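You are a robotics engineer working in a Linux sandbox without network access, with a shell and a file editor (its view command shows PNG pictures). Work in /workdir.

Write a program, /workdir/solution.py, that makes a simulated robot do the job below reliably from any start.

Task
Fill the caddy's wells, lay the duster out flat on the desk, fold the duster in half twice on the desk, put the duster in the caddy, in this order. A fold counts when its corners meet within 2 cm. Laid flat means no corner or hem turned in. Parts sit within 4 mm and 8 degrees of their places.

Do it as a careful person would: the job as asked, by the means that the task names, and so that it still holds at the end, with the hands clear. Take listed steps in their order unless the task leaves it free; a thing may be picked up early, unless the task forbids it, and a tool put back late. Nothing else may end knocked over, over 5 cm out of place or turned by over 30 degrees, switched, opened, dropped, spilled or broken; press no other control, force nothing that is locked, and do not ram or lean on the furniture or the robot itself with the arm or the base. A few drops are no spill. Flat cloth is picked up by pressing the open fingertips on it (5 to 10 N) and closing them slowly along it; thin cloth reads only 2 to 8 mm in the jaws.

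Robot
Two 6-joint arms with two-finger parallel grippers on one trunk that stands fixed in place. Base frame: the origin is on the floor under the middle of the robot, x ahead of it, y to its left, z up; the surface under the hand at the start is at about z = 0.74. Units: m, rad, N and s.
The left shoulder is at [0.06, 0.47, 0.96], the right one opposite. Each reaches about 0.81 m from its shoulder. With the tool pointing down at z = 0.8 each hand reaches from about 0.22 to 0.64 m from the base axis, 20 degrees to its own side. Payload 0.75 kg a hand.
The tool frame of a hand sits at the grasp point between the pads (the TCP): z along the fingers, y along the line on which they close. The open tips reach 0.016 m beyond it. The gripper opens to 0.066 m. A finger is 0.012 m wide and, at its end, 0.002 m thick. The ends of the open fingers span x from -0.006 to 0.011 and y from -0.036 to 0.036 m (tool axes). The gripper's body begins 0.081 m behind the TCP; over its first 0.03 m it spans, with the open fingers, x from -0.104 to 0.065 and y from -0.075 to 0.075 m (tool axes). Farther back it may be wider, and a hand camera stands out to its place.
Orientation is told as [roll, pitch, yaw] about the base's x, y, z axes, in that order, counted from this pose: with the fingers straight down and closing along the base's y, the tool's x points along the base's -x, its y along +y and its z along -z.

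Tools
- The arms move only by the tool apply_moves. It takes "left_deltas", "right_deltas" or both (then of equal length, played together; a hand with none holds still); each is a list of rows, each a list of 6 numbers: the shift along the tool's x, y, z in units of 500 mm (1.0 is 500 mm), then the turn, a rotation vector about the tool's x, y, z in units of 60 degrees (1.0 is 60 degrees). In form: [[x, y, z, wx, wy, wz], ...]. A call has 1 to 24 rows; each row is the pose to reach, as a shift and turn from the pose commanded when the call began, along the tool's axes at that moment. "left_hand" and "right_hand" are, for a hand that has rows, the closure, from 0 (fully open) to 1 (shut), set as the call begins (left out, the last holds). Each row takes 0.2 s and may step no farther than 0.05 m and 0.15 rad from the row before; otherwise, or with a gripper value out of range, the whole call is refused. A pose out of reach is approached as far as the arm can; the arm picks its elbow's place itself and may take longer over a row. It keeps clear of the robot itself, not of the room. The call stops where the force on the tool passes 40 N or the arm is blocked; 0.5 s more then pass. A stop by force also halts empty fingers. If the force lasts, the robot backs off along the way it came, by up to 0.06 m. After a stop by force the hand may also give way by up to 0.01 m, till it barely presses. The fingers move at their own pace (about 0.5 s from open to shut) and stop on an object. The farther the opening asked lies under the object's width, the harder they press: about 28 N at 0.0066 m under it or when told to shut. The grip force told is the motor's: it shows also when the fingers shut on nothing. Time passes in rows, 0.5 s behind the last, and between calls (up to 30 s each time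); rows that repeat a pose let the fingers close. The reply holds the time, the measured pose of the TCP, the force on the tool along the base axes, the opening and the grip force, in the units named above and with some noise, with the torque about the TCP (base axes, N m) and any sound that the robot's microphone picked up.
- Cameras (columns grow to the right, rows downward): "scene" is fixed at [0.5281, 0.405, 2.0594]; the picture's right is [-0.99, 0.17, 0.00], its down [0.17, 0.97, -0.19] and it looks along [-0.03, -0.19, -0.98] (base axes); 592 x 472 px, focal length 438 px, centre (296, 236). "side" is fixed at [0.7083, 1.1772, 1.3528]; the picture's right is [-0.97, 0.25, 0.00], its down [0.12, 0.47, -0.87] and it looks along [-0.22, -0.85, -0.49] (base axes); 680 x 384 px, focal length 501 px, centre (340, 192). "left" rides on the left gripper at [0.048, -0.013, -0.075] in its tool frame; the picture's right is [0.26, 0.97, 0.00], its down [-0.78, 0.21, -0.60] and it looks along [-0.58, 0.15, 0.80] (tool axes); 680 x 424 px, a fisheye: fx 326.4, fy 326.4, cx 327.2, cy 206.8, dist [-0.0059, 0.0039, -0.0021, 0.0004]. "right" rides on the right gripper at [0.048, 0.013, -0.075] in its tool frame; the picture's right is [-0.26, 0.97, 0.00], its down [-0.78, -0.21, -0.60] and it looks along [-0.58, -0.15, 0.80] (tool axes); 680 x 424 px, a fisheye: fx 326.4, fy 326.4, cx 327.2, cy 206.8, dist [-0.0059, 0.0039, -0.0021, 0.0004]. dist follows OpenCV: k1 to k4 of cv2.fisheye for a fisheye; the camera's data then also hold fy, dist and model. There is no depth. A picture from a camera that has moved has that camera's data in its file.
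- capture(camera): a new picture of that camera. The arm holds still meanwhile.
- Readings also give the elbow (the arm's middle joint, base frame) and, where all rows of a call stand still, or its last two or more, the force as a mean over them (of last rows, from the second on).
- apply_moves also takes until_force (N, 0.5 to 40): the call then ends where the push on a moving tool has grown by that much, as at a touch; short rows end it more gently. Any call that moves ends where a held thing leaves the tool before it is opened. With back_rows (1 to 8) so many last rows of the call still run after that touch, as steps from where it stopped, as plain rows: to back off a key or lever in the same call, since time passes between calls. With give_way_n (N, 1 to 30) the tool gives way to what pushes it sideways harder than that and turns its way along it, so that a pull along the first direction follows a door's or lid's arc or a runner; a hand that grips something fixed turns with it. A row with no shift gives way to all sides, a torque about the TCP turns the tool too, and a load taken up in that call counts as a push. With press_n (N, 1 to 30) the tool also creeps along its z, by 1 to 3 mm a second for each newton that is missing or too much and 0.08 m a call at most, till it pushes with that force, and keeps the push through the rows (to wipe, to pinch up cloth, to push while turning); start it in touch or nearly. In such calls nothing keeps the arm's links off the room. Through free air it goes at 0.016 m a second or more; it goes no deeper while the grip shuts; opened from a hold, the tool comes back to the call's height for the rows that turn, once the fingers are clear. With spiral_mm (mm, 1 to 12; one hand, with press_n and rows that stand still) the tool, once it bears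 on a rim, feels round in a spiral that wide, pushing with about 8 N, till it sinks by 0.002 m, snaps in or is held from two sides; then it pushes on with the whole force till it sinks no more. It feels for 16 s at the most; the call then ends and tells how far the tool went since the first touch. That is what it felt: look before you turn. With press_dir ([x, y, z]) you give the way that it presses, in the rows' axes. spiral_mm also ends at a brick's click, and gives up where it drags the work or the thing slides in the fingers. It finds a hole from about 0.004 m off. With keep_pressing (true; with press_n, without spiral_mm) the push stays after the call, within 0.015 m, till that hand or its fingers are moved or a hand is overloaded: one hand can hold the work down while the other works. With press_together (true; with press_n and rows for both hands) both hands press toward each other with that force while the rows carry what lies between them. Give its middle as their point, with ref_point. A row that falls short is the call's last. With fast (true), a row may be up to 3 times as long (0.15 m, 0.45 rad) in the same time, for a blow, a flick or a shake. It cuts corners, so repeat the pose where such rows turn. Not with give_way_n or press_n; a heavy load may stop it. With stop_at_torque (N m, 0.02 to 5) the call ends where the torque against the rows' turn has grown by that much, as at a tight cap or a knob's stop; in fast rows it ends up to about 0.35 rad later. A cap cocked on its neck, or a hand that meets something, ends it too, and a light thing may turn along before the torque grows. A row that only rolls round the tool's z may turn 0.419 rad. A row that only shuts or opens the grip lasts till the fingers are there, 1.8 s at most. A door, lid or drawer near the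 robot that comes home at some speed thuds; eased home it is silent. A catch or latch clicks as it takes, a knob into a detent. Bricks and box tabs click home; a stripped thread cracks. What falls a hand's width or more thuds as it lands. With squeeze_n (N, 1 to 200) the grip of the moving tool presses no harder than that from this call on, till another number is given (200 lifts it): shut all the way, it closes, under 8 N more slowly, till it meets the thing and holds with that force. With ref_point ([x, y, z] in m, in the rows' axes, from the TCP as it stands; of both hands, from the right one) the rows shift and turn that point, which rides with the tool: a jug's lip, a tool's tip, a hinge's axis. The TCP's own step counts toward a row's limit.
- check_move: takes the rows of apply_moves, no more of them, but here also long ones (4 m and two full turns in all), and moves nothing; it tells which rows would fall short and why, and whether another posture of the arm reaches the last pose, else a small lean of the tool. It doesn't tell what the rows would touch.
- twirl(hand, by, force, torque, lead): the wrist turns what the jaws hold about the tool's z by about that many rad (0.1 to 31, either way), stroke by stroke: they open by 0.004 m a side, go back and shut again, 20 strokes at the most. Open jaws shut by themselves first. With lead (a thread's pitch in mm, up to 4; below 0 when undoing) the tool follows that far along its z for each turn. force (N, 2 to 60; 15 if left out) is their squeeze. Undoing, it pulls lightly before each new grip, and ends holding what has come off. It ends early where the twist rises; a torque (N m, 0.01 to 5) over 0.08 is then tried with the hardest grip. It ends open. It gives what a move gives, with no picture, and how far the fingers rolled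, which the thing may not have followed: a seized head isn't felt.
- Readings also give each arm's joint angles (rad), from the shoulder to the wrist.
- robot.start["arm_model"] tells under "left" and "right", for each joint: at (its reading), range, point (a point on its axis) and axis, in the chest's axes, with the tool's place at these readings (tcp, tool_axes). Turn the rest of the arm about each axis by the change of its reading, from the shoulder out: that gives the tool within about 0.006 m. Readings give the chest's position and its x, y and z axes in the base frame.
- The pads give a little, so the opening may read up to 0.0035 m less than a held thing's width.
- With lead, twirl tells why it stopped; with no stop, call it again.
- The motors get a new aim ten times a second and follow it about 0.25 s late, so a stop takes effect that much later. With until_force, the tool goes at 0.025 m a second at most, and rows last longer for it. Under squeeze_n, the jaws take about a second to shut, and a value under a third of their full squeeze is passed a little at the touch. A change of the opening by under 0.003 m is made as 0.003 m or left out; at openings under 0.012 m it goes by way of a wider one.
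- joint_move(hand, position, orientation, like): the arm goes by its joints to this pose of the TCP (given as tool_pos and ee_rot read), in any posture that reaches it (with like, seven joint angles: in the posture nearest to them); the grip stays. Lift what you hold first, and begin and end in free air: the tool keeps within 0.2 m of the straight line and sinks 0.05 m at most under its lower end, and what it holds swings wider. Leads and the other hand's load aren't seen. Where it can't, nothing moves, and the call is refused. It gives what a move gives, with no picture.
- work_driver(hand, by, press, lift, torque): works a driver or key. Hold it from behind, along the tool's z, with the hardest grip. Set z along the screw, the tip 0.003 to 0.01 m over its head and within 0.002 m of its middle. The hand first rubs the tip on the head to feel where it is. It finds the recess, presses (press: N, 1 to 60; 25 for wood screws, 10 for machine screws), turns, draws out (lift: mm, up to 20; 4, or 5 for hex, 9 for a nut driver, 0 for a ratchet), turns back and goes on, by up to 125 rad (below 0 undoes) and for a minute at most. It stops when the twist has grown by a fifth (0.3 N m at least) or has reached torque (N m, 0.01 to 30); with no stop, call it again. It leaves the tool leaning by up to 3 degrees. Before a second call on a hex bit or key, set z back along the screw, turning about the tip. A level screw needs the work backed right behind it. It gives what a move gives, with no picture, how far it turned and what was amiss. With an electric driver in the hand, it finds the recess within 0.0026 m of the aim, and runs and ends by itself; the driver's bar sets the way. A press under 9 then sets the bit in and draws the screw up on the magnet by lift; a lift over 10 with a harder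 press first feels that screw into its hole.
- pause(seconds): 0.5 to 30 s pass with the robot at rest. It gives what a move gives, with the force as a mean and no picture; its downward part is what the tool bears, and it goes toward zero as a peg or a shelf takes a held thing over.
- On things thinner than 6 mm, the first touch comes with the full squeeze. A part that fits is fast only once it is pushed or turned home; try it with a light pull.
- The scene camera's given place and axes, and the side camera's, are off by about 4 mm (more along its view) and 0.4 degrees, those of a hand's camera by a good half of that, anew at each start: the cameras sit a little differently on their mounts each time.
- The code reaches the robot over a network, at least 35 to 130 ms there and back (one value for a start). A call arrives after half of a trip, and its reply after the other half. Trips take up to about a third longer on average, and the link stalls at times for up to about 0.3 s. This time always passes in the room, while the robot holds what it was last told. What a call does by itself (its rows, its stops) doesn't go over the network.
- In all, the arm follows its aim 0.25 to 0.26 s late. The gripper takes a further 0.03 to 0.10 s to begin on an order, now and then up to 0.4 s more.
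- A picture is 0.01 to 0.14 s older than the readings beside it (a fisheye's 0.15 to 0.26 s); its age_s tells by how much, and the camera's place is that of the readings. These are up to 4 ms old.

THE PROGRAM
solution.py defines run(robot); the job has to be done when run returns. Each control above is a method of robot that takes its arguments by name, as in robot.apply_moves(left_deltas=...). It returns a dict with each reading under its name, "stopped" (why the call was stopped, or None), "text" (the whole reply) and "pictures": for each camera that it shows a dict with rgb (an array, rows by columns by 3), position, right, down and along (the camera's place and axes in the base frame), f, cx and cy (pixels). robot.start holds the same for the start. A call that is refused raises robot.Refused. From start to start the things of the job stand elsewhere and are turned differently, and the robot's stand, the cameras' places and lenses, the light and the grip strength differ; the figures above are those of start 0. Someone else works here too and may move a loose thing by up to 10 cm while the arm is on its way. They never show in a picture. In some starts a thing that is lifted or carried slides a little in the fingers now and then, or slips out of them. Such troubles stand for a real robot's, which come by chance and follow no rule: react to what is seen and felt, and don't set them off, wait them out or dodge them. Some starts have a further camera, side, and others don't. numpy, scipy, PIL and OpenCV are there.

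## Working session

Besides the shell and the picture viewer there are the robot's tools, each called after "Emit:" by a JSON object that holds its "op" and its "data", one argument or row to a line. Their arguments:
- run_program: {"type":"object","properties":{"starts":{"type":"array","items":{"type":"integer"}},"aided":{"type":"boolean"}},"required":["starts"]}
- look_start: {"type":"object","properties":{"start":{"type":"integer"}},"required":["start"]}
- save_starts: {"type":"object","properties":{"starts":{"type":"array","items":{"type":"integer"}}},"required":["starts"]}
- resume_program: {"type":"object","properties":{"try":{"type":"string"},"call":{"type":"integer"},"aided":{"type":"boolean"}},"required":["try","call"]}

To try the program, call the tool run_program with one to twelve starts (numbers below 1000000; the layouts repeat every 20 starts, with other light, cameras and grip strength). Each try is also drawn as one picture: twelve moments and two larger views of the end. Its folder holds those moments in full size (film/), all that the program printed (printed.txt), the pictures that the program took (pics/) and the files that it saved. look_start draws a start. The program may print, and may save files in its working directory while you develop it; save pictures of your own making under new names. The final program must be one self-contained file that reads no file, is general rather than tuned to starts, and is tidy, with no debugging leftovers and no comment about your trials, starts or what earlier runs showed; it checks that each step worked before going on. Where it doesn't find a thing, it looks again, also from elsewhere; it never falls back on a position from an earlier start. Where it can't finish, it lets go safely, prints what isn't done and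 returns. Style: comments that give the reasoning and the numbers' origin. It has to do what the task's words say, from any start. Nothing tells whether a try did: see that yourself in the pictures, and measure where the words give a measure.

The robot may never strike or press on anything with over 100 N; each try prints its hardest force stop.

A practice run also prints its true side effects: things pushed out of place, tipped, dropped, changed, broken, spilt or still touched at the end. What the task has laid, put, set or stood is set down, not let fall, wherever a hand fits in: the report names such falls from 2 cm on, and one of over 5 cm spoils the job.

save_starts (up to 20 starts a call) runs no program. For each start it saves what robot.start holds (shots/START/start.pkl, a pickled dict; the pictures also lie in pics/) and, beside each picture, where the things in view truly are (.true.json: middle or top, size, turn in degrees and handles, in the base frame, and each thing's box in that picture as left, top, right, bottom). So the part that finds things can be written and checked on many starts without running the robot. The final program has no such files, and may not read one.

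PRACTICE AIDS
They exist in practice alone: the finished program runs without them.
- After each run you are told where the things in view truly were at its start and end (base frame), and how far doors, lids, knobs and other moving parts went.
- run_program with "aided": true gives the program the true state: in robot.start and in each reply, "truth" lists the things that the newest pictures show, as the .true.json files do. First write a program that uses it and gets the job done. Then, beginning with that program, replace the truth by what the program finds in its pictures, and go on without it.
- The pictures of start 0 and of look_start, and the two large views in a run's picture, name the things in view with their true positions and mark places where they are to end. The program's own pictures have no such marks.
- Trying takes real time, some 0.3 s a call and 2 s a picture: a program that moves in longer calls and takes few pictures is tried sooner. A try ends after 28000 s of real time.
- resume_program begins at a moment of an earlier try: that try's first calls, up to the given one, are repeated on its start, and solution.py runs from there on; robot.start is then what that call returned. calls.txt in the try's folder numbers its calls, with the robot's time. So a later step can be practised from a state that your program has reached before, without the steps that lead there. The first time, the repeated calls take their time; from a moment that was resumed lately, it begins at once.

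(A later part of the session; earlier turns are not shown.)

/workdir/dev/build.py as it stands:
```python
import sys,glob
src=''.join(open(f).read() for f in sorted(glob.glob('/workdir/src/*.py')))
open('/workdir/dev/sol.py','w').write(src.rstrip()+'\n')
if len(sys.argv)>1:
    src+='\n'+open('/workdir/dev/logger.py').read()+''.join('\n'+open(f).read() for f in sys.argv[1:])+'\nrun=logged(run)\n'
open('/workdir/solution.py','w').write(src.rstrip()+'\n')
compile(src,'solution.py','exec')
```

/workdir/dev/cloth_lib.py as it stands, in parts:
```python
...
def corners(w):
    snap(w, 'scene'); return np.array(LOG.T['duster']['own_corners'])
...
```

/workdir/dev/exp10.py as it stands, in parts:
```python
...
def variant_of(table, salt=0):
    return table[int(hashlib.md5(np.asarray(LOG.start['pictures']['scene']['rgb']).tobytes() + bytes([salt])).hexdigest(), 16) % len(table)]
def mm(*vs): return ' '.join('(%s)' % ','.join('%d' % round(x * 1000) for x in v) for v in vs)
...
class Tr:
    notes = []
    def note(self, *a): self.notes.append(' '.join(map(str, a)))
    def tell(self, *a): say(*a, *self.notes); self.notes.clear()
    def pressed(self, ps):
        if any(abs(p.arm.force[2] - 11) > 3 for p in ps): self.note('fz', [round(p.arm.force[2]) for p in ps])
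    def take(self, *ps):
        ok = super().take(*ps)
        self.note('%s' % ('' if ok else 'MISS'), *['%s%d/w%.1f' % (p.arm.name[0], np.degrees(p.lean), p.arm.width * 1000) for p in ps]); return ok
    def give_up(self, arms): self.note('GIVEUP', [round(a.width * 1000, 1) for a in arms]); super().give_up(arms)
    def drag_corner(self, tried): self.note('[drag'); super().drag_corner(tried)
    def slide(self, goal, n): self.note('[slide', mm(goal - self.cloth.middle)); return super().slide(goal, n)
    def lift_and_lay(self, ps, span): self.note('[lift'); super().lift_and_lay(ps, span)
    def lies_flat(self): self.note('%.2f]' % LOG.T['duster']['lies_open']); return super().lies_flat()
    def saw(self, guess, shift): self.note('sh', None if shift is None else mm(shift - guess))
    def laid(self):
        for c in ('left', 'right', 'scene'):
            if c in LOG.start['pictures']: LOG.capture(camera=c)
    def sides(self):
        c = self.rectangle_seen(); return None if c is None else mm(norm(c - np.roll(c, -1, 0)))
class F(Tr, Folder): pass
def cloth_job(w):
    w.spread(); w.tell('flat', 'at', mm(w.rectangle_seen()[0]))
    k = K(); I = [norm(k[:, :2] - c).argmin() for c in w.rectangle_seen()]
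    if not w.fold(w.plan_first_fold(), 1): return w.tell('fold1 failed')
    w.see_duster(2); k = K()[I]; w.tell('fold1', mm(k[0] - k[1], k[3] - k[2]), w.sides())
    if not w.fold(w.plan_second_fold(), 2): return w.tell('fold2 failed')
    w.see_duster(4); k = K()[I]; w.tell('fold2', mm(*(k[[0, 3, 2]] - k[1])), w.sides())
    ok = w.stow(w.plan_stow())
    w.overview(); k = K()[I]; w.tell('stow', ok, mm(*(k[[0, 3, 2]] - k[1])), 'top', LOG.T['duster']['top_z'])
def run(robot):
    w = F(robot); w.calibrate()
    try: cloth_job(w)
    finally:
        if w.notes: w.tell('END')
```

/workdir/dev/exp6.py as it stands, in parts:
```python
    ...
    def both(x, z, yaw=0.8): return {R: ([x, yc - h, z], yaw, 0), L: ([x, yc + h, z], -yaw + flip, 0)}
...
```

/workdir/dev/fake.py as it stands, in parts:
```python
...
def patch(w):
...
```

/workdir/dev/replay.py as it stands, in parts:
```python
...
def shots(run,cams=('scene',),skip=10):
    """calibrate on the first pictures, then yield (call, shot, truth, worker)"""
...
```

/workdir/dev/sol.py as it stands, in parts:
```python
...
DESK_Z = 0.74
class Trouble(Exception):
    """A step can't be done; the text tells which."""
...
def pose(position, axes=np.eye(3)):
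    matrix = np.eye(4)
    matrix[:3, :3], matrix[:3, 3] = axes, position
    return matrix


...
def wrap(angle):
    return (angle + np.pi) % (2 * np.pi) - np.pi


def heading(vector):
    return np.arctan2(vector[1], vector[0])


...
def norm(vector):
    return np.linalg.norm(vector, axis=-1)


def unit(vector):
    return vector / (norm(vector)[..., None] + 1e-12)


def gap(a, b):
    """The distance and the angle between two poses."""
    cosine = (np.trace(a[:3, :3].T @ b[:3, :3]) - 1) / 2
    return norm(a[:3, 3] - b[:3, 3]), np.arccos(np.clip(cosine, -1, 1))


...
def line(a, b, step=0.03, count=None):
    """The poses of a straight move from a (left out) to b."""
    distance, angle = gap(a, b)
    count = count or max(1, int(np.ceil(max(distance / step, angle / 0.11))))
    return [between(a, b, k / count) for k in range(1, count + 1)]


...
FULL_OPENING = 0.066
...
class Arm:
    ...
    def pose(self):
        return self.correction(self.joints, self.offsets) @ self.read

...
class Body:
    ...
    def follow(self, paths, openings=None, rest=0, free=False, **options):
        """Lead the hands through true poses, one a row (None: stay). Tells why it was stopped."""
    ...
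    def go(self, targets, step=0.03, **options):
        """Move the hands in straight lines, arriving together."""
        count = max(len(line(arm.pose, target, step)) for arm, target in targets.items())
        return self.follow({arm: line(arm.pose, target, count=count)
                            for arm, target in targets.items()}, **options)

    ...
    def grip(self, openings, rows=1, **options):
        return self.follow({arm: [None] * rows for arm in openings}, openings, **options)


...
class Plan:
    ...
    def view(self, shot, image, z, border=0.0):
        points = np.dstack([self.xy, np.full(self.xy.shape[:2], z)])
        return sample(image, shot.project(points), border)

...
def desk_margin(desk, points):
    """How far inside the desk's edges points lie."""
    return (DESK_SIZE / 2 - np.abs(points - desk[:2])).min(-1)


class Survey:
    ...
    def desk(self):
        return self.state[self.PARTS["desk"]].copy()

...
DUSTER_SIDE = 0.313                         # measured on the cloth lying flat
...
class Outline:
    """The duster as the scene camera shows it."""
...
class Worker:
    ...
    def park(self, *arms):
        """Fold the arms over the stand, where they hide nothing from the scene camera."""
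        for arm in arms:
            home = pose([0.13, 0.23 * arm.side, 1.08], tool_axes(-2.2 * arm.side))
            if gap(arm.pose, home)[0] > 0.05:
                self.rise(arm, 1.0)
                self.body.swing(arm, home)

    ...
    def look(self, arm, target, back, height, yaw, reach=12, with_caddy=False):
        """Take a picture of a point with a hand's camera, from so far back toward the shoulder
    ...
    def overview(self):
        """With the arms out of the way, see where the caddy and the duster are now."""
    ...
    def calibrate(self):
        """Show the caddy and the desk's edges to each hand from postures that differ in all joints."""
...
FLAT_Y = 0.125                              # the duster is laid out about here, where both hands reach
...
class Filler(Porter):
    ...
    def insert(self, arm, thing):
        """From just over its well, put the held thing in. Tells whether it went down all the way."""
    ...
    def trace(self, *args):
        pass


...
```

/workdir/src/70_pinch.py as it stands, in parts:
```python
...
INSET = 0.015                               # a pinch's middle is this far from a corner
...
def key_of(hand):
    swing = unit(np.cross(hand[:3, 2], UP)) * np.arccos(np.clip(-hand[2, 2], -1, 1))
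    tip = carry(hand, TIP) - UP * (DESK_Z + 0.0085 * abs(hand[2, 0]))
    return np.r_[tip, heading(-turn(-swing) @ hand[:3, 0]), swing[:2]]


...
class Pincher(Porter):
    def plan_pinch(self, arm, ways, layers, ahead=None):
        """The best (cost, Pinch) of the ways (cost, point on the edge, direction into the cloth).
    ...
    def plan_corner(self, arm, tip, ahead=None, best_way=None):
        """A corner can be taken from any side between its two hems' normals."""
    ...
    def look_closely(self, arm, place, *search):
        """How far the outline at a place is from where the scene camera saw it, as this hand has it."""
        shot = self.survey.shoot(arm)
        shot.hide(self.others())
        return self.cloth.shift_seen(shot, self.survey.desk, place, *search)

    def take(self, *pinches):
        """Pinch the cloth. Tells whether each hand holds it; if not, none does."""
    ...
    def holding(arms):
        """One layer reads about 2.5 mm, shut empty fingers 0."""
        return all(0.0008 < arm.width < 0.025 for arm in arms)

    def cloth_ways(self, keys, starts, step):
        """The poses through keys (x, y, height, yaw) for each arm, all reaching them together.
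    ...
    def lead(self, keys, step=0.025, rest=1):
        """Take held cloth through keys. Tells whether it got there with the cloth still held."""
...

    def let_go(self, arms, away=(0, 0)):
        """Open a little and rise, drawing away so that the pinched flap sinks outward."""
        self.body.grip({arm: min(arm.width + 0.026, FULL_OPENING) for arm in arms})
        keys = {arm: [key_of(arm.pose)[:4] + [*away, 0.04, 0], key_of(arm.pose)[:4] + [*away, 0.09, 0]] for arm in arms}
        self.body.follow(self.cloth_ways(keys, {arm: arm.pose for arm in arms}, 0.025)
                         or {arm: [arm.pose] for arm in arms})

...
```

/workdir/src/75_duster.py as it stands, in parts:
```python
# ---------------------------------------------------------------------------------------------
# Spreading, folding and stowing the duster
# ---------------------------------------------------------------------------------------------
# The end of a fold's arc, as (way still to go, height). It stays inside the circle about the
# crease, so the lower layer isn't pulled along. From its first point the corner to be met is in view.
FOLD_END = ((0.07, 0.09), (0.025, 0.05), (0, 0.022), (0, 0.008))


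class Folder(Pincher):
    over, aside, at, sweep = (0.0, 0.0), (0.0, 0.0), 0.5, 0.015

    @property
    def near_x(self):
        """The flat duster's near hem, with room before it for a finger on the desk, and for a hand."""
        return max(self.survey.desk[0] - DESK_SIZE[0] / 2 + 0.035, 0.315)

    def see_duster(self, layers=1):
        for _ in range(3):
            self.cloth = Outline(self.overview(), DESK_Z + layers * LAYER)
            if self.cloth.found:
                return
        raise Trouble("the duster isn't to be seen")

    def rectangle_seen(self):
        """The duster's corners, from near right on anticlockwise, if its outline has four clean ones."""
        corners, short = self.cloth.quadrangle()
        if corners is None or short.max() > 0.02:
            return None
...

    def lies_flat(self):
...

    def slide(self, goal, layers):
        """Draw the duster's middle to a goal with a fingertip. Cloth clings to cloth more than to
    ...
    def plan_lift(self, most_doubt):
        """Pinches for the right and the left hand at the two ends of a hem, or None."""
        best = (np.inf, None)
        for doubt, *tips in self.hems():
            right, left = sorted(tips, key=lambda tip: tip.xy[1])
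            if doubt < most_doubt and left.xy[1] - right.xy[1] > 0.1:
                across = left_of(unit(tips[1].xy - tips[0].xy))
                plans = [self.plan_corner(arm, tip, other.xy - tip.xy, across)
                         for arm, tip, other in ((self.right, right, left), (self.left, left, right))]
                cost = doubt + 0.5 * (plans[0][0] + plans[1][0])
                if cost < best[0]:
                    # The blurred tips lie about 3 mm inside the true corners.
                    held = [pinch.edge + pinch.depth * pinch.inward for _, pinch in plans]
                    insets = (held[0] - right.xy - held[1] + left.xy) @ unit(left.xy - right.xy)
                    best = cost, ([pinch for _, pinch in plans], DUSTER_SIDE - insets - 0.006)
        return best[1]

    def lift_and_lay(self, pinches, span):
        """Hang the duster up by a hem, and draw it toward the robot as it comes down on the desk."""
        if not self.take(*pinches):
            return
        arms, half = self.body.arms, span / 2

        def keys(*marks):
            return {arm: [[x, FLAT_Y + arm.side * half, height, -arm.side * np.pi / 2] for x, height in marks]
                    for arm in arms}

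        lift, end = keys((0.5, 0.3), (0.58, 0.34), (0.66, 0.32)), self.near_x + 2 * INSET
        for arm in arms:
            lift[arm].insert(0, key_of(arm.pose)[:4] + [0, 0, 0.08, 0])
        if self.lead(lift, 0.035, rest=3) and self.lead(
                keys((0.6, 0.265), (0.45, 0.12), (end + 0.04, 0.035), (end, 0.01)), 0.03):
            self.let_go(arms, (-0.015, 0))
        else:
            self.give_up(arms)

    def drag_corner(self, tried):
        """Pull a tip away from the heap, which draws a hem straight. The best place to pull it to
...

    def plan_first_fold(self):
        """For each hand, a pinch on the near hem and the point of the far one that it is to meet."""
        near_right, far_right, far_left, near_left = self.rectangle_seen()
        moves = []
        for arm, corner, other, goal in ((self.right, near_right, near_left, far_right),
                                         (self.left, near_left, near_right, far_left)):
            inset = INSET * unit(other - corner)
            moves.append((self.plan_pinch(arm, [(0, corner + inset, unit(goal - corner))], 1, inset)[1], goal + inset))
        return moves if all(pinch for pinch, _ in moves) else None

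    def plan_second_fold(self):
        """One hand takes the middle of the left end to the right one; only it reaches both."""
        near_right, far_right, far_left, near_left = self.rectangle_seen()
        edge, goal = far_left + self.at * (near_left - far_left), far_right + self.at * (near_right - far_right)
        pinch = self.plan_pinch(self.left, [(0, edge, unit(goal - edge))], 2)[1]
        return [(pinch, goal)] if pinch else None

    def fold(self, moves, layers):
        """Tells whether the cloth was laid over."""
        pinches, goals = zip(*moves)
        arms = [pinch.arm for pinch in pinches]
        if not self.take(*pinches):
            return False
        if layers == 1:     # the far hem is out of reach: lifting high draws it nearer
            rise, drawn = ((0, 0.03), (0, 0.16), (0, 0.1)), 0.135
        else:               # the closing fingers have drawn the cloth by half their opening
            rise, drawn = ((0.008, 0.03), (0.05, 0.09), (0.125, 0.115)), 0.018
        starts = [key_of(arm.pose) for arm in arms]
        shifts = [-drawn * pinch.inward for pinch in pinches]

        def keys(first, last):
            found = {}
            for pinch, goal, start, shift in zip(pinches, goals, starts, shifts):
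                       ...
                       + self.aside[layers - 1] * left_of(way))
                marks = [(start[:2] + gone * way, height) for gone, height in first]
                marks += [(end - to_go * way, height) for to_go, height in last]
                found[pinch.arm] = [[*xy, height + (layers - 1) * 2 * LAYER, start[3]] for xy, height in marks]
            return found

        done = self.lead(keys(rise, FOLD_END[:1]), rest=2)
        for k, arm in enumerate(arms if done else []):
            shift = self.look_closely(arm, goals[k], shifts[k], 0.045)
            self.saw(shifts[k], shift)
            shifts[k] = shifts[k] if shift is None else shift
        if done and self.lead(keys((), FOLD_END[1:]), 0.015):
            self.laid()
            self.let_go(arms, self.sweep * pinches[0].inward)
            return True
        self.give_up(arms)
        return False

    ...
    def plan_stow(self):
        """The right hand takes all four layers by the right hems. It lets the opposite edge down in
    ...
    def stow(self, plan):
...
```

View /workdir/a.png

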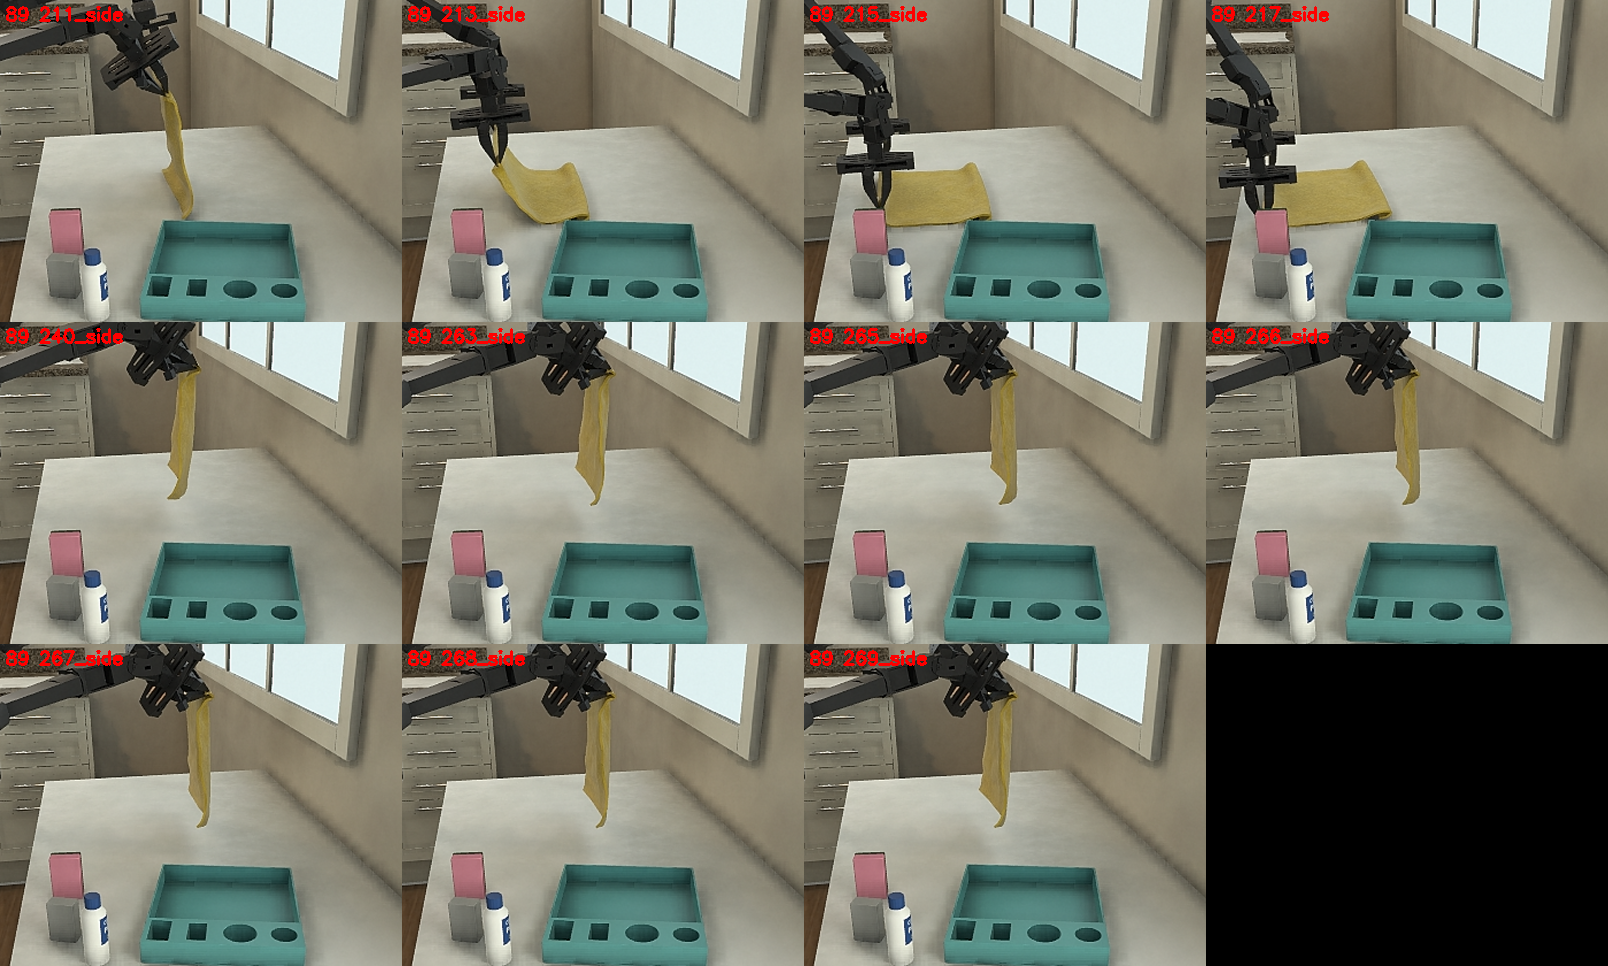

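```bash
cd /workdir && cat dev/replay.py; for r in 66 71 77; do cut -c1-400 runs/017_start$r/printed.txt | tail -3; done; python3 - <<'E'
import pickle,re,numpy as np
for r in (60,66,71,77,89):
    l=pickle.load(open(f'runs/017_start{r}/log.pkl','rb'))
    t=open(f'runs/017_start{r}/printed.txt').read()
    n={m[1]:int(m[0]) for m in re.findall(r'(\d+) +\d+s (flat|fold1|fold2|stow)',t)}
    def K(i):
        while not any(t['name']=='duster' for t in l[i][2].get('truth',[])) or l[i][0]!='capture': i-=1
        return np.array([t for t in l[i][2]['truth'] if t['name']=='duster'][0]['own_corners'])*1000
    k=K(n['flat']); o=np.argsort(k[:,0]); I=[*o[:2][np.argsort(k[o[:2],1])],*o[2:][np.argsort(k[o[2:],1])]]; I=[I[0],I[2],I[3],I[1]]
    print(r)
    for s in n: print('  ',s,*[tuple(map(int,c.round())) for c in K(n[s])[I]-[0,0,740]])
E
```

```text
import sys,pickle; sys.path.insert(0,'/workdir/dev')
import numpy as np, sol
np.set_printoptions(precision=3, suppress=True, linewidth=200)
class Replay:
    def __init__(s,run):
        s.log=pickle.load(open(f'/workdir/runs/{run}/log.pkl','rb')); s.start=s.log[0][2]; s.i=0; s.Refused=Exception
    def __getattr__(s,n):
        def f(**k):
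            s.i+=1
            while s.log[s.i][0]!=n and n=='capture': s.i+=1
            if s.log[s.i][0]!=n: s.i-=1; return next(o for m,_,o in s.log[s.i::-1] if 'left_tool_pos' in o)
            return s.log[s.i][2]
        return f
def truths(o): return {t['name']+('_top' if 'top' in t else ''):t for t in o.get('truth',[])}
def shots(run,cams=('scene',),skip=10):
    """calibrate on the first pictures, then yield (call, shot, truth, worker)"""
    r=Replay(run); w=sol.Worker(r); s=w.survey; n=0; T={}; seen={}
    for i,(name,k,o) in enumerate(r.log):
        T=dict(T,**truths(o))
        if 'left_tool_pos' in o: w.body.note(o)
        if name!='capture' or k['camera']=='side': continue
        n+=1; arm={'left':w.left,'right':w.right}.get(k['camera'])
        if n>skip and k['camera'] not in cams: continue
        shot=sol.Shot(o['pictures'][k['camera']],arm); s.reset('play',0,[.0008]*3+[.004]*3); shot.pose=s.camera(shot,s.state)
        if n==1: s.find_desk(shot)
        elif n==2: s.find_caddy(shot)
        elif n<=skip: seen[arm]=s.fit(shot,20 if seen.get(arm) else 45,n<10) or seen.get(arm)
        else: yield i,shot,T,w
 94   124s fold1 (-15,10,11) (-52,1,3) (162,313,175,312)  r0/w4.3 l0/w5.6 sh (45,-7) sh None
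112   145s fold2 (-16,11,8) (-32,-6,19) (7,37,1) (166,165,176,151)  l0/w8.6 sh (21,-14)
133   173s stow True (-6,8,20) (-13,-5,32) (-8,59,-5) top 0.792  r8/w9.2
143   196s fold1 (0,9,21) (1,2,9) (154,316,151,310)  r0/w3.6 l0/w3.6 sh (45,-2) sh (44,1)
161   218s fold2 (8,8,10) (4,-7,19) (-3,18,21) (157,169,149,154)  l0/w10.8 sh (1,-10)
183   247s stow True (9,12,16) (-18,-4,40) (-29,17,33) top 0.795  r2/w8.3
128   176s fold1 (-44,4,12) (-24,-10,22) (175,313,160,311)  r0/w2.6 l0/w4.0 sh None sh (45,12)
147   198s fold2 (-44,2,3) (-38,3,7) (-15,14,5) (169,157,169,155)  l0/w4.8 sh (-10,-12)
171   228s stow True (-19,17,20) (-19,18,26) (8,9,15) top 0.789  r8/w8.4
60
   flat (294, -23, 3) (609, -40, 3) (618, 275, 10) (307, 285, 5)
   fold1 (506, -31, 24) (508, -38, 3) (522, 277, 9) (522, 278, 15)
   fold2 (512, -9, 22) (511, -16, 3) (491, 4, 24) (499, -20, 14)
   stow (696, -310, 23) (699, -297, 8) (690, -283, 30) (683, -303, 20)
66
   flat (315, -24, 8) (630, -16, 3) (610, 299, 9) (303, 279, 3)
   fold1 (533, -18, 14) (548, -28, 3) (515, 286, 9) (463, 287, 12)
   fold2 (537, -7, 11) (553, -18, 3) (560, 19, 4) (521, -24, 22)
   stow (701, -366, 35) (707, -374, 15) (699, -315, 10) (694, -379, 47)
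71
   flat (313, -31, 3) (629, -30, 3) (619, 289, 5) (306, 276, 5)
   fold1 (524, -24, 24) (524, -33, 3) (516, 285, 5) (517, 287, 14)
   fold2 (531, -5, 13) (523, -13, 3) (520, 5, 24) (527, -20, 22)
   stow (709, -357, 24) (700, -369, 8) (671, -352, 41) (682, -373, 48)
77
   flat (309, -26, 3) (625, -31, 7) (629, 285, 3) (318, 285, 3)
   fold1 (498, -10, 19) (542, -14, 7) (543, 305, 3) (519, 295, 25)
   fold2 (499, 7, 10) (543, 5, 7) (528, 19, 12) (505, 8, 14)
   stow (662, -413, 32) (681, -430, 12) (689, -421, 27) (662, -412, 38)
89
   flat (330, -30, 5) (642, -45, 3) (654, 273, 3) (338, 277, 4)
   fold1 (540, -49, 21) (536, -51, 3) (562, 266, 3) (565, 256, 21)
   fold2 (554, -30, 7) (546, -31, 3) (556, -25, 22) (561, -37, 5)
   stow (719, -332, 12) (745, -328, 8) (711, -328, 28) (712, -341, 15)
```

```bash
cd /workdir && cp src/75_duster.py dev/old_75.txt && python3 - <<'E'
from dev.ed import *
f='src/70_pinch.py'
cut(f,'    def let_go(self',None,'''    def let_go(self, arms, away=(0, 0), rise=0.04):
        """Open a little and rise, drawing away so that the pinched flap sinks outward."""
        self.body.grip({arm: min(arm.width + 0.026, FULL_OPENING) for arm in arms})
        keys = {arm: [key_of(arm.pose)[:4] + [*away, up, 0] for up in (rise, 0.09)] for arm in arms}
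        self.body.follow(self.cloth_ways(keys, {arm: arm.pose for arm in arms}, 0.02)
                         or {arm: line(arm.pose, arm.over(arm.pose, 0.85)) for arm in arms})

    def give_up(self, arms):
        """Bring down what is still held, clear of the caddy, and let it go."""
        holders = [arm for arm in arms if self.holding([arm])]
        for arm in arms:
            if arm not in holders:
                self.let_go([arm])
                self.park(arm)
        keys = {arm: key_of(arm.pose)[:4] for arm in holders}
        if any(key[2] > 0.03 or key[1] < FLAT_Y - 0.2 for key in keys.values()):
            middle = np.mean([key[1] for key in keys.values()])
            for arm, (x, y, height, yaw) in keys.items():
                high = max(height, 0.3 * (y < FLAT_Y - 0.2))
                y_end = FLAT_Y + (y - middle if len(holders) > 1 else 0.1 * arm.side)
                keys[arm] = [[x, y, high, yaw], [0.53, y_end, high, yaw], [0.38, y_end, 0.012, yaw]]
            self.lead(keys)
        if holders:
            self.let_go(holders)


''')
f='src/75_duster.py'
s=open(f).read()
i=s.index('    def plan_first_fold')
head='''# ---------------------------------------------------------------------------------------------
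# Spreading the duster
# ---------------------------------------------------------------------------------------------
class Spreader(Pincher):
    def __init__(self, robot):
        super().__init__(robot)
        self.pulled = []                    # the tips that were pulled, so as to try others next
        self.areas = []                     # what the duster covered before each move
        self.turn_over = False

'''
body=s[s.index('    @property\n    def near_x'):s.index('    def lift_and_lay')]
body=body.replace('''                    best = cost, ([pinch for _, pinch in plans], DUSTER_SIDE - insets - 0.006)''','''                    best = cost, ([pinch for _, pinch in plans], DUSTER_SIDE - insets - 0.006, across[0] < 0)''')
body=body.replace('''"""Pinches for the right and the left hand at the two ends of a hem, or None."""''','''"""(Pinches at the two ends of a hem, the hem's length between them, whether it is on the
        duster's far side), or None."""''')
body+='''    def lift_and_lay(self, pinches, span, is_far):
        """Hang the duster up by a hem, and draw it out as it comes down on the desk.

        A hem that was turned in keeps a curl. If the curl is toward the desk it rolls under again,
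        so when a lay has failed the next one turns the duster over. If the hands hold such a hem
        (it reads as two layers) they lay it at the far side, and the other one comes in reach.
        """
        if not self.take(*pinches):
            return
        arms = self.body.arms
        doubled = max(arm.width for arm in arms) > 0.0046
        outward = doubled or is_far != self.turn_over
        turned = outward != is_far
        self.turn_over = not (doubled or turned)
        self.laying(outward, turned)

        def keys(*marks):
            return {arm: [[x, FLAT_Y + arm.side * span / 2, height, -arm.side * np.pi / 2] for x, height in marks]
                    for arm in arms}

        # When turned over, the pinched flap rolls in unless the cloth is taut and is wiped outward.
        way, start = (1, 0.25) if outward else (-1, 0.66)
        end = 0.585 if outward else 0.315 if turned else self.near_x + 2 * INSET
        lift = keys((0.46, 0.3), (start - 0.08 * -way, 0.34), (start, 0.32))
        for arm in arms:
            lift[arm].insert(0, key_of(arm.pose)[:4] + [0, 0, 0.08, 0])
        if self.lead(lift, 0.035, rest=3) and self.lead(keys(
                (start + 0.06 * way, 0.265), (start + 0.21 * way, 0.12), (end - 0.04 * way, 0.035), (end, 0.01)), 0.03):
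            self.let_go(arms, (0.028 * way, 0), 0.005) if turned else self.let_go(arms, (0.015 * way, 0))
        else:
            self.give_up(arms)

    def laying(self, *args):
        pass

    def pull_corner(self, height):
        """Pull a tip away from the heap, which draws a hem straight; lifted high, it shakes folds
        out. The best place to pull it to is where the right hand can take it."""
        goals = np.array([[self.near_x + 0.07, FLAT_Y - 0.15], [0.42, 0.5], [0.62, 0.3]])
        options = []
        for tip, (k, goal) in itertools.product(self.cloth.tips, enumerate(goals)):
            pull = min((goal - tip.xy) @ unit(tip.xy - self.cloth.middle), 0.25)
            again = sum(norm(tip.xy - before) < 0.03 for before in self.pulled)
            if pull > 0.03 or height > 0.1:
                options.append((0.6 * tip.flaw - 8 * pull + (k > 0) + 0.7 * again, tip, goal))
        for _, tip, goal in sorted(options, key=lambda option: option[0]):
            _, pinch = min((self.plan_corner(arm, tip) for arm in self.body.arms
                            if norm(goal - arm.shoulder[:2]) < 0.68), key=lambda plan: plan[0])
            if pinch:
                self.pulled.append(tip.xy)
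                if self.take(pinch):
                    x, y, _, yaw = key_of(pinch.arm.pose)[:4]
                    start = np.array([x, y]) if height < 0.1 else goal + 0.28 * unit([0.47, FLAT_Y + 0.05] - goal)
                    end = yaw + wrap(heading(start - goal) - heading(tip.inward))
                    if self.lead({pinch.arm: [[x, y, 0.035, yaw], [*start, height, yaw],
                                              [*goal, 0.03, end], [*goal, 0.008, end]]}):
                        self.let_go([pinch.arm], 0.015 * unit(goal - start))
                    else:
                        self.give_up([pinch.arm])
                return
        raise Trouble("no hand can take hold of the duster")

    def spread_more(self):
        """Make one move toward a flat duster."""
        share, short = self.cloth.area / DUSTER_SIDE ** 2, self.near_x - self.cloth.points[:, 0].min()
        if share > 0.78 and short > 0.012 and self.slide(self.cloth.middle + [short, 0], 1):
            return
        self.areas.append(share)
        if len(self.areas) > 2 and share < min(self.areas[-3] + 0.04, 0.7):
            self.areas.clear()
            return self.pull_corner(0.4)
        plan = self.plan_lift(4.2 + 0.4 * len(self.pulled))
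        if plan:
            self.lift_and_lay(*plan)
        else:
            self.pull_corner(0.035)


'''
open(f,'w').write(head+body)
open('src/78_fold.py','w').write('''# ---------------------------------------------------------------------------------------------
# Folding and stowing the duster
# ---------------------------------------------------------------------------------------------
# The end of a fold's arc, as (way still to go, height). It stays inside the circle about the
# crease, so the lower layer isn't pulled along. From its first point the corner to be met is in view.
FOLD_END = ((0.07, 0.09), (0.025, 0.05), (0, 0.022), (0, 0.008))


class Folder(Spreader):
    over, aside, at, sweep, inset, rise_by = [0.008, 0.0], [-0.005, 0.0], 0.5, 0.015, 0.015, 0.04

'''+s[i:])
f='src/78_fold.py'
cut(f,'    def plan_first_fold','    def fold(','''    def plan_first_fold(self):
        """For each hand: a pinch on the near hem, the point of the far one that it is to meet, and
        the corner there."""
        near_right, far_right, far_left, near_left = self.rectangle_seen()
        moves = []
        for arm, corner, other, goal in ((self.right, near_right, near_left, far_right),
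                                         (self.left, near_left, near_right, far_left)):
            inset = self.inset * unit(other - corner)
            pinch = self.plan_pinch(arm, [(0, corner + inset, unit(goal - corner))], 1, inset)[1]
            moves.append((pinch, goal + inset, goal))
        return moves if all(move[0] for move in moves) else None

    def plan_second_fold(self):
        """One hand takes the middle of the left end to the right one; only it reaches both."""
        near_right, far_right, far_left, near_left = self.rectangle_seen()
        edge, goal = far_left + self.at * (near_left - far_left), far_right + self.at * (near_right - far_right)
        pinch = self.plan_pinch(self.left, [(0, edge, unit(goal - edge))], 2, far_left - near_left)[1]
        return [(pinch, goal, far_right)] if pinch else None

''')
sub(f,'pinches, goals = zip(*moves)','pinches, goals, corners = zip(*moves)')
sub(f,'(0, 0.1)), 0.135','(0, 0.1)), 0.09')
sub(f,'self.look_closely(arm, goals[k], shifts[k], 0.045)','self.look_closely(arm, corners[k] + 0.01 * unit(self.cloth.middle - corners[k]), shifts[k], 0.045)')
sub(f,'self.let_go(arms, self.sweep * pinches[0].inward)','self.let_go(arms, self.sweep * pinches[0].inward, self.rise_by)')
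E
sed -n '/def hems/,/def lift_and_lay/p' src/75_duster.py | head -5; cat dev/t_dry2.py dev/fake.py
```

```text
    def hems(self):
        """(doubt, tip, next tip) for the stretches of the outline that may be a hem from corner to corner."""
        found = []
        for a, b in itertools.permutations(self.cloth.tips, 2):
            outward, inward = self.cloth.bulge(a, b)
from fake import *
for run in sys.argv[1:]:
    for i,shot,T,w0 in shots(run):
        if sol.gap(w0.left.pose,sol.pose([.13,.23,1.08]))[0]>.06: continue
        w=sol.Folder.__new__(sol.Folder); w.__dict__=dict(w0.__dict__); w.cloth=sol.Outline(shot); op=T['duster']['lies_open']; patch(w)
        w.look_closely=lambda arm,place,guess=np.zeros(2),reach=0: guess+0.001
        c=w.rectangle_seen()
        if w.lies_flat(): print(i,'fold1',w.plan_first_fold() and w.fold(w.plan_first_fold(),1), sol.key_of(w.right.pose))
        elif c is not None and i>100 and .45<op<.55: print(i,'fold2',w.fold(w.plan_second_fold(),2), sol.key_of(w.left.pose))
        elif c is not None and i>100 and op<.3: p=w.plan_stow(); print(i,'stow',p and w.stow(p), sol.key_of(w.right.pose))
        elif w.plan_lift(4.2): print(i,'lift',w.lift_and_lay(*w.plan_lift(4.2)))
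        else: t=[]; w.drag_corner(t); print(i,'drag',t,sol.key_of(w.left.pose))
# a kinematic stand-in robot, to catch exceptions and unreachable poses without the simulator
from replay import *
from scipy.spatial.transform import Rotation
def patch(w):
    b=w.body
    def play(commands,openings=None,**k):
        for a,rows in commands.items():
            a.aim_joints=rows[-1]; a.aim=a.forward(rows[-1]); a.joints=getattr(a,'goal_joints',rows[-1]); a.read=a.forward(a.joints); a.force=np.array([0,0,11.])
            if openings and a in openings: a.width=max(openings[a],.003)
    def swing(a,t): play({a:a.commands([t])})
    b.play=play; b.swing=swing; w.look_closely=lambda *a: np.zeros(2); w.give_up=lambda a: print('GIVEUP')
```

```bash
cd /workdir && python3 - <<'E'
from dev.ed import *
sub('src/75_duster.py','(start - 0.08 * -way, 0.34)','(start + 0.08 * way, 0.34)')
s=open('dev/exp10.py').read()
s=s[:s.index('class F(Tr')]
s=s.replace("    def drag_corner(self, tried): self.note('[drag'); super().drag_corner(tried)\n","    def pull_corner(self, h): self.note('[drag' if h < .1 else '[TOSS'); super().pull_corner(h)\n    def laying(self, o, t): self.note('IO'[int(o)] + 't' * int(t))\n")
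s=s.replace("def lift_and_lay(self, ps, span): self.note('[lift'); super().lift_and_lay(ps, span)","def lift_and_lay(self, *a): self.note('[far' if a[2] else '[near'); super().lift_and_lay(*a)")
s=s.replace("['%s%d/w%.1f' % (p.arm.name[0], np.degrees(p.lean), p.arm.width * 1000) for p in ps]","['%.1f' % (p.arm.width * 1000) for p in ps]")
s=s.replace("""        for c in ('left', 'right', 'scene'):
            if c in LOG.start['pictures']: LOG.capture(camera=c)""","""        for c in self.cams:
            if c in LOG.start['pictures']: LOG.capture(camera=c)""")
s=s.replace("    notes = []\n","    notes = []; cams = ()\n")
open('dev/trace.py','w').write(s)
open('dev/exp13.py','w').write('''class F(Tr, Folder): pass
def spread(w):
    for _ in range(12):
        w.see_duster()
        if w.lies_flat():
            if w.plan_first_fold() and desk_margin(w.survey.desk, w.rectangle_seen()).min() > 0: return
            if w.slide(np.array([w.near_x + DUSTER_SIDE / 2, FLAT_Y]), 1): continue
        w.spread_more()
    raise Trouble('not flat')
def peek(w, corner):
    w.body.grip({w.left: FULL_OPENING})
    w.look(w.left, np.r_[corner, DESK_Z], 0.04, 0.17, 0.6, 0.1 * 0 + 2)
def run(robot):
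    w = F(robot); w.calibrate()
    try:
      for cycle in range(2):
        w.inset = variant_of([.015, .035, .05], cycle); w.sweep, w.rise_by = variant_of([(.015, .04), (.028, .005)], 10 + cycle); w.at = variant_of([.5, .38], 20 + cycle)
        spread(w); w.tell('flat'); w.areas.clear(); w.pulled.clear(); w.turn_over = False
        k = K(); I = [norm(k[:, :2] - c).argmin() for c in w.rectangle_seen()]
        if not w.fold(w.plan_first_fold(), 1): w.tell('fold1 failed'); continue
        w.see_duster(2); k = K()[I]; w.tell('fold1', 'in%d sw%d' % (w.inset * 1000, w.sweep * 1000), mm(k[0] - k[1], k[3] - k[2]), w.sides())
        peek(w, w.rectangle_seen()[2])
        if cycle == 0 and variant_of([0, 0, 1], 30): w.see_duster(); w.pull_corner(.4); continue
        if not w.fold(w.plan_second_fold(), 2): w.tell('fold2 failed'); continue
        w.see_duster(4); k = K()[I]; w.tell('fold2', w.at, mm(*(k[[0, 3, 2]] - k[1])), w.sides())
        peek(w, w.rectangle_seen()[1])
        if cycle == 0 and LOG.t < 330: w.see_duster(); w.pull_corner(.4); continue
        w.stow_at = variant_of([.35, .5], 40); w.cams = ('side', 'scene')
        ok = w.stow(w.plan_stow())
        w.overview(); k = K()[I]; w.tell('stow', w.stow_at, ok, mm(*(k[[0, 3, 2]] - k[1])), 'top', LOG.T['duster']['top_z'])
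        return
    finally:
        if w.notes: w.tell('END')
''')
open('dev/t_dry2.py','w').write('''from fake import *
for run in sys.argv[1:]:
    for i,shot,T,w0 in shots(run):
        if sol.gap(w0.left.pose,sol.pose([.13,.23,1.08]))[0]>.06: continue
        w=sol.Folder.__new__(sol.Folder); w.__dict__=dict(w0.__dict__); w.cloth=sol.Outline(shot); op=T['duster']['lies_open']; patch(w)
        w.pulled=[]; w.areas=[]; w.turn_over=True
        w.look_closely=lambda arm,place,guess=np.zeros(2),reach=0: guess+0.001
        c=w.rectangle_seen()
        if w.lies_flat(): print(i,'fold1',w.plan_first_fold() and w.fold(w.plan_first_fold(),1), sol.key_of(w.right.pose))
        elif c is not None and i>100 and .45<op<.55: print(i,'fold2',w.fold(w.plan_second_fold(),2), sol.key_of(w.left.pose)); w.pull_corner(.4); print(w.pulled)
        elif c is not None and i>100 and op<.3: p=w.plan_stow(); print(i,'stow',p and w.stow(p), sol.key_of(w.right.pose)); w.pull_corner(.4); print(w.pulled)
        else:
            for t in (True,False): w.turn_over=t; w.areas=[]; w.spread_more(); print(i,w.pulled,sol.key_of(w.right.pose))
''')
E
python3 dev/build.py dev/trace.py dev/exp13.py && cd dev && python3 t_dry2.py 017_start60 017_start71 2>&1 | tail -50
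```

```text
31 [array([0.496, 0.096])] [ 0.131 -0.234  0.323  2.203 -0.004 -0.004]
31 [array([0.496, 0.096]), array([0.464, 0.29 ])] [ 0.131 -0.234  0.323  2.203 -0.004 -0.004]
44 [] [ 0.287 -0.005  0.1    1.571 -0.    -0.   ]
44 [] [ 0.6   -0.004  0.1    1.571  0.392 -0.454]
64 [] [ 0.613 -0.016  0.1    1.57   0.381 -0.464]
64 [] [ 0.33  -0.016  0.1    1.571 -0.    -0.   ]
84 [] [ 0.613 -0.012  0.1    1.57   0.408 -0.493]
84 [] [ 0.33  -0.012  0.1    1.571 -0.    -0.001]
104 [] [ 0.613 -0.014  0.1    1.571  0.381 -0.463]
104 [] [ 0.33  -0.014  0.1    1.571 -0.    -0.001]
123 [] [ 0.613 -0.013  0.1    1.571  0.382 -0.463]
123 [] [ 0.33  -0.013  0.1    1.571 -0.    -0.001]
142 [] [ 0.613 -0.013  0.1    1.571  0.408 -0.494]
142 [] [ 0.33  -0.013  0.1    1.571 -0.    -0.001]
162 fold1 None [ 0.131 -0.232  0.323  2.203 -0.001  0.003]
169 fold1 True [ 0.522 -0.024  0.098  1.527  0.167 -0.172]
194 fold2 True [ 0.444  0.004  0.107 -0.049 -0.062 -0.051]
[array([0.379, 0.28 ])]
214 stow True [ 0.686 -0.263  0.115 -0.373  0.113 -0.342]
[array([0.371, 0.143])]
227 stow None [ 0.721 -0.171  0.188 -0.367  0.313 -0.687]
Traceback (most recent call last):
  File "/workdir/dev/t_dry2.py", line 11, in <module>
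    elif c is not None and i>100 and op<.3: p=w.plan_stow(); print(i,'stow',p and w.stow(p), sol.key_of(w.right.pose)); w.pull_corner(.4); print(w.pulled)
                                                                                                                        ~~~~~~~~~~~~~^^^^
  File "/workdir/dev/sol.py", line 1987, in pull_corner
    raise Trouble("no hand can take hold of the duster")
sol.Trouble: no hand can take hold of the duster
```

```bash
cd /workdir && sed -i 's/0.585 if outward else 0.315 if turned/0.585 if outward else 0.32 if turned/' src/75_duster.py && python3 dev/build.py dev/trace.py dev/exp13.py
```

```text
(no output)
```

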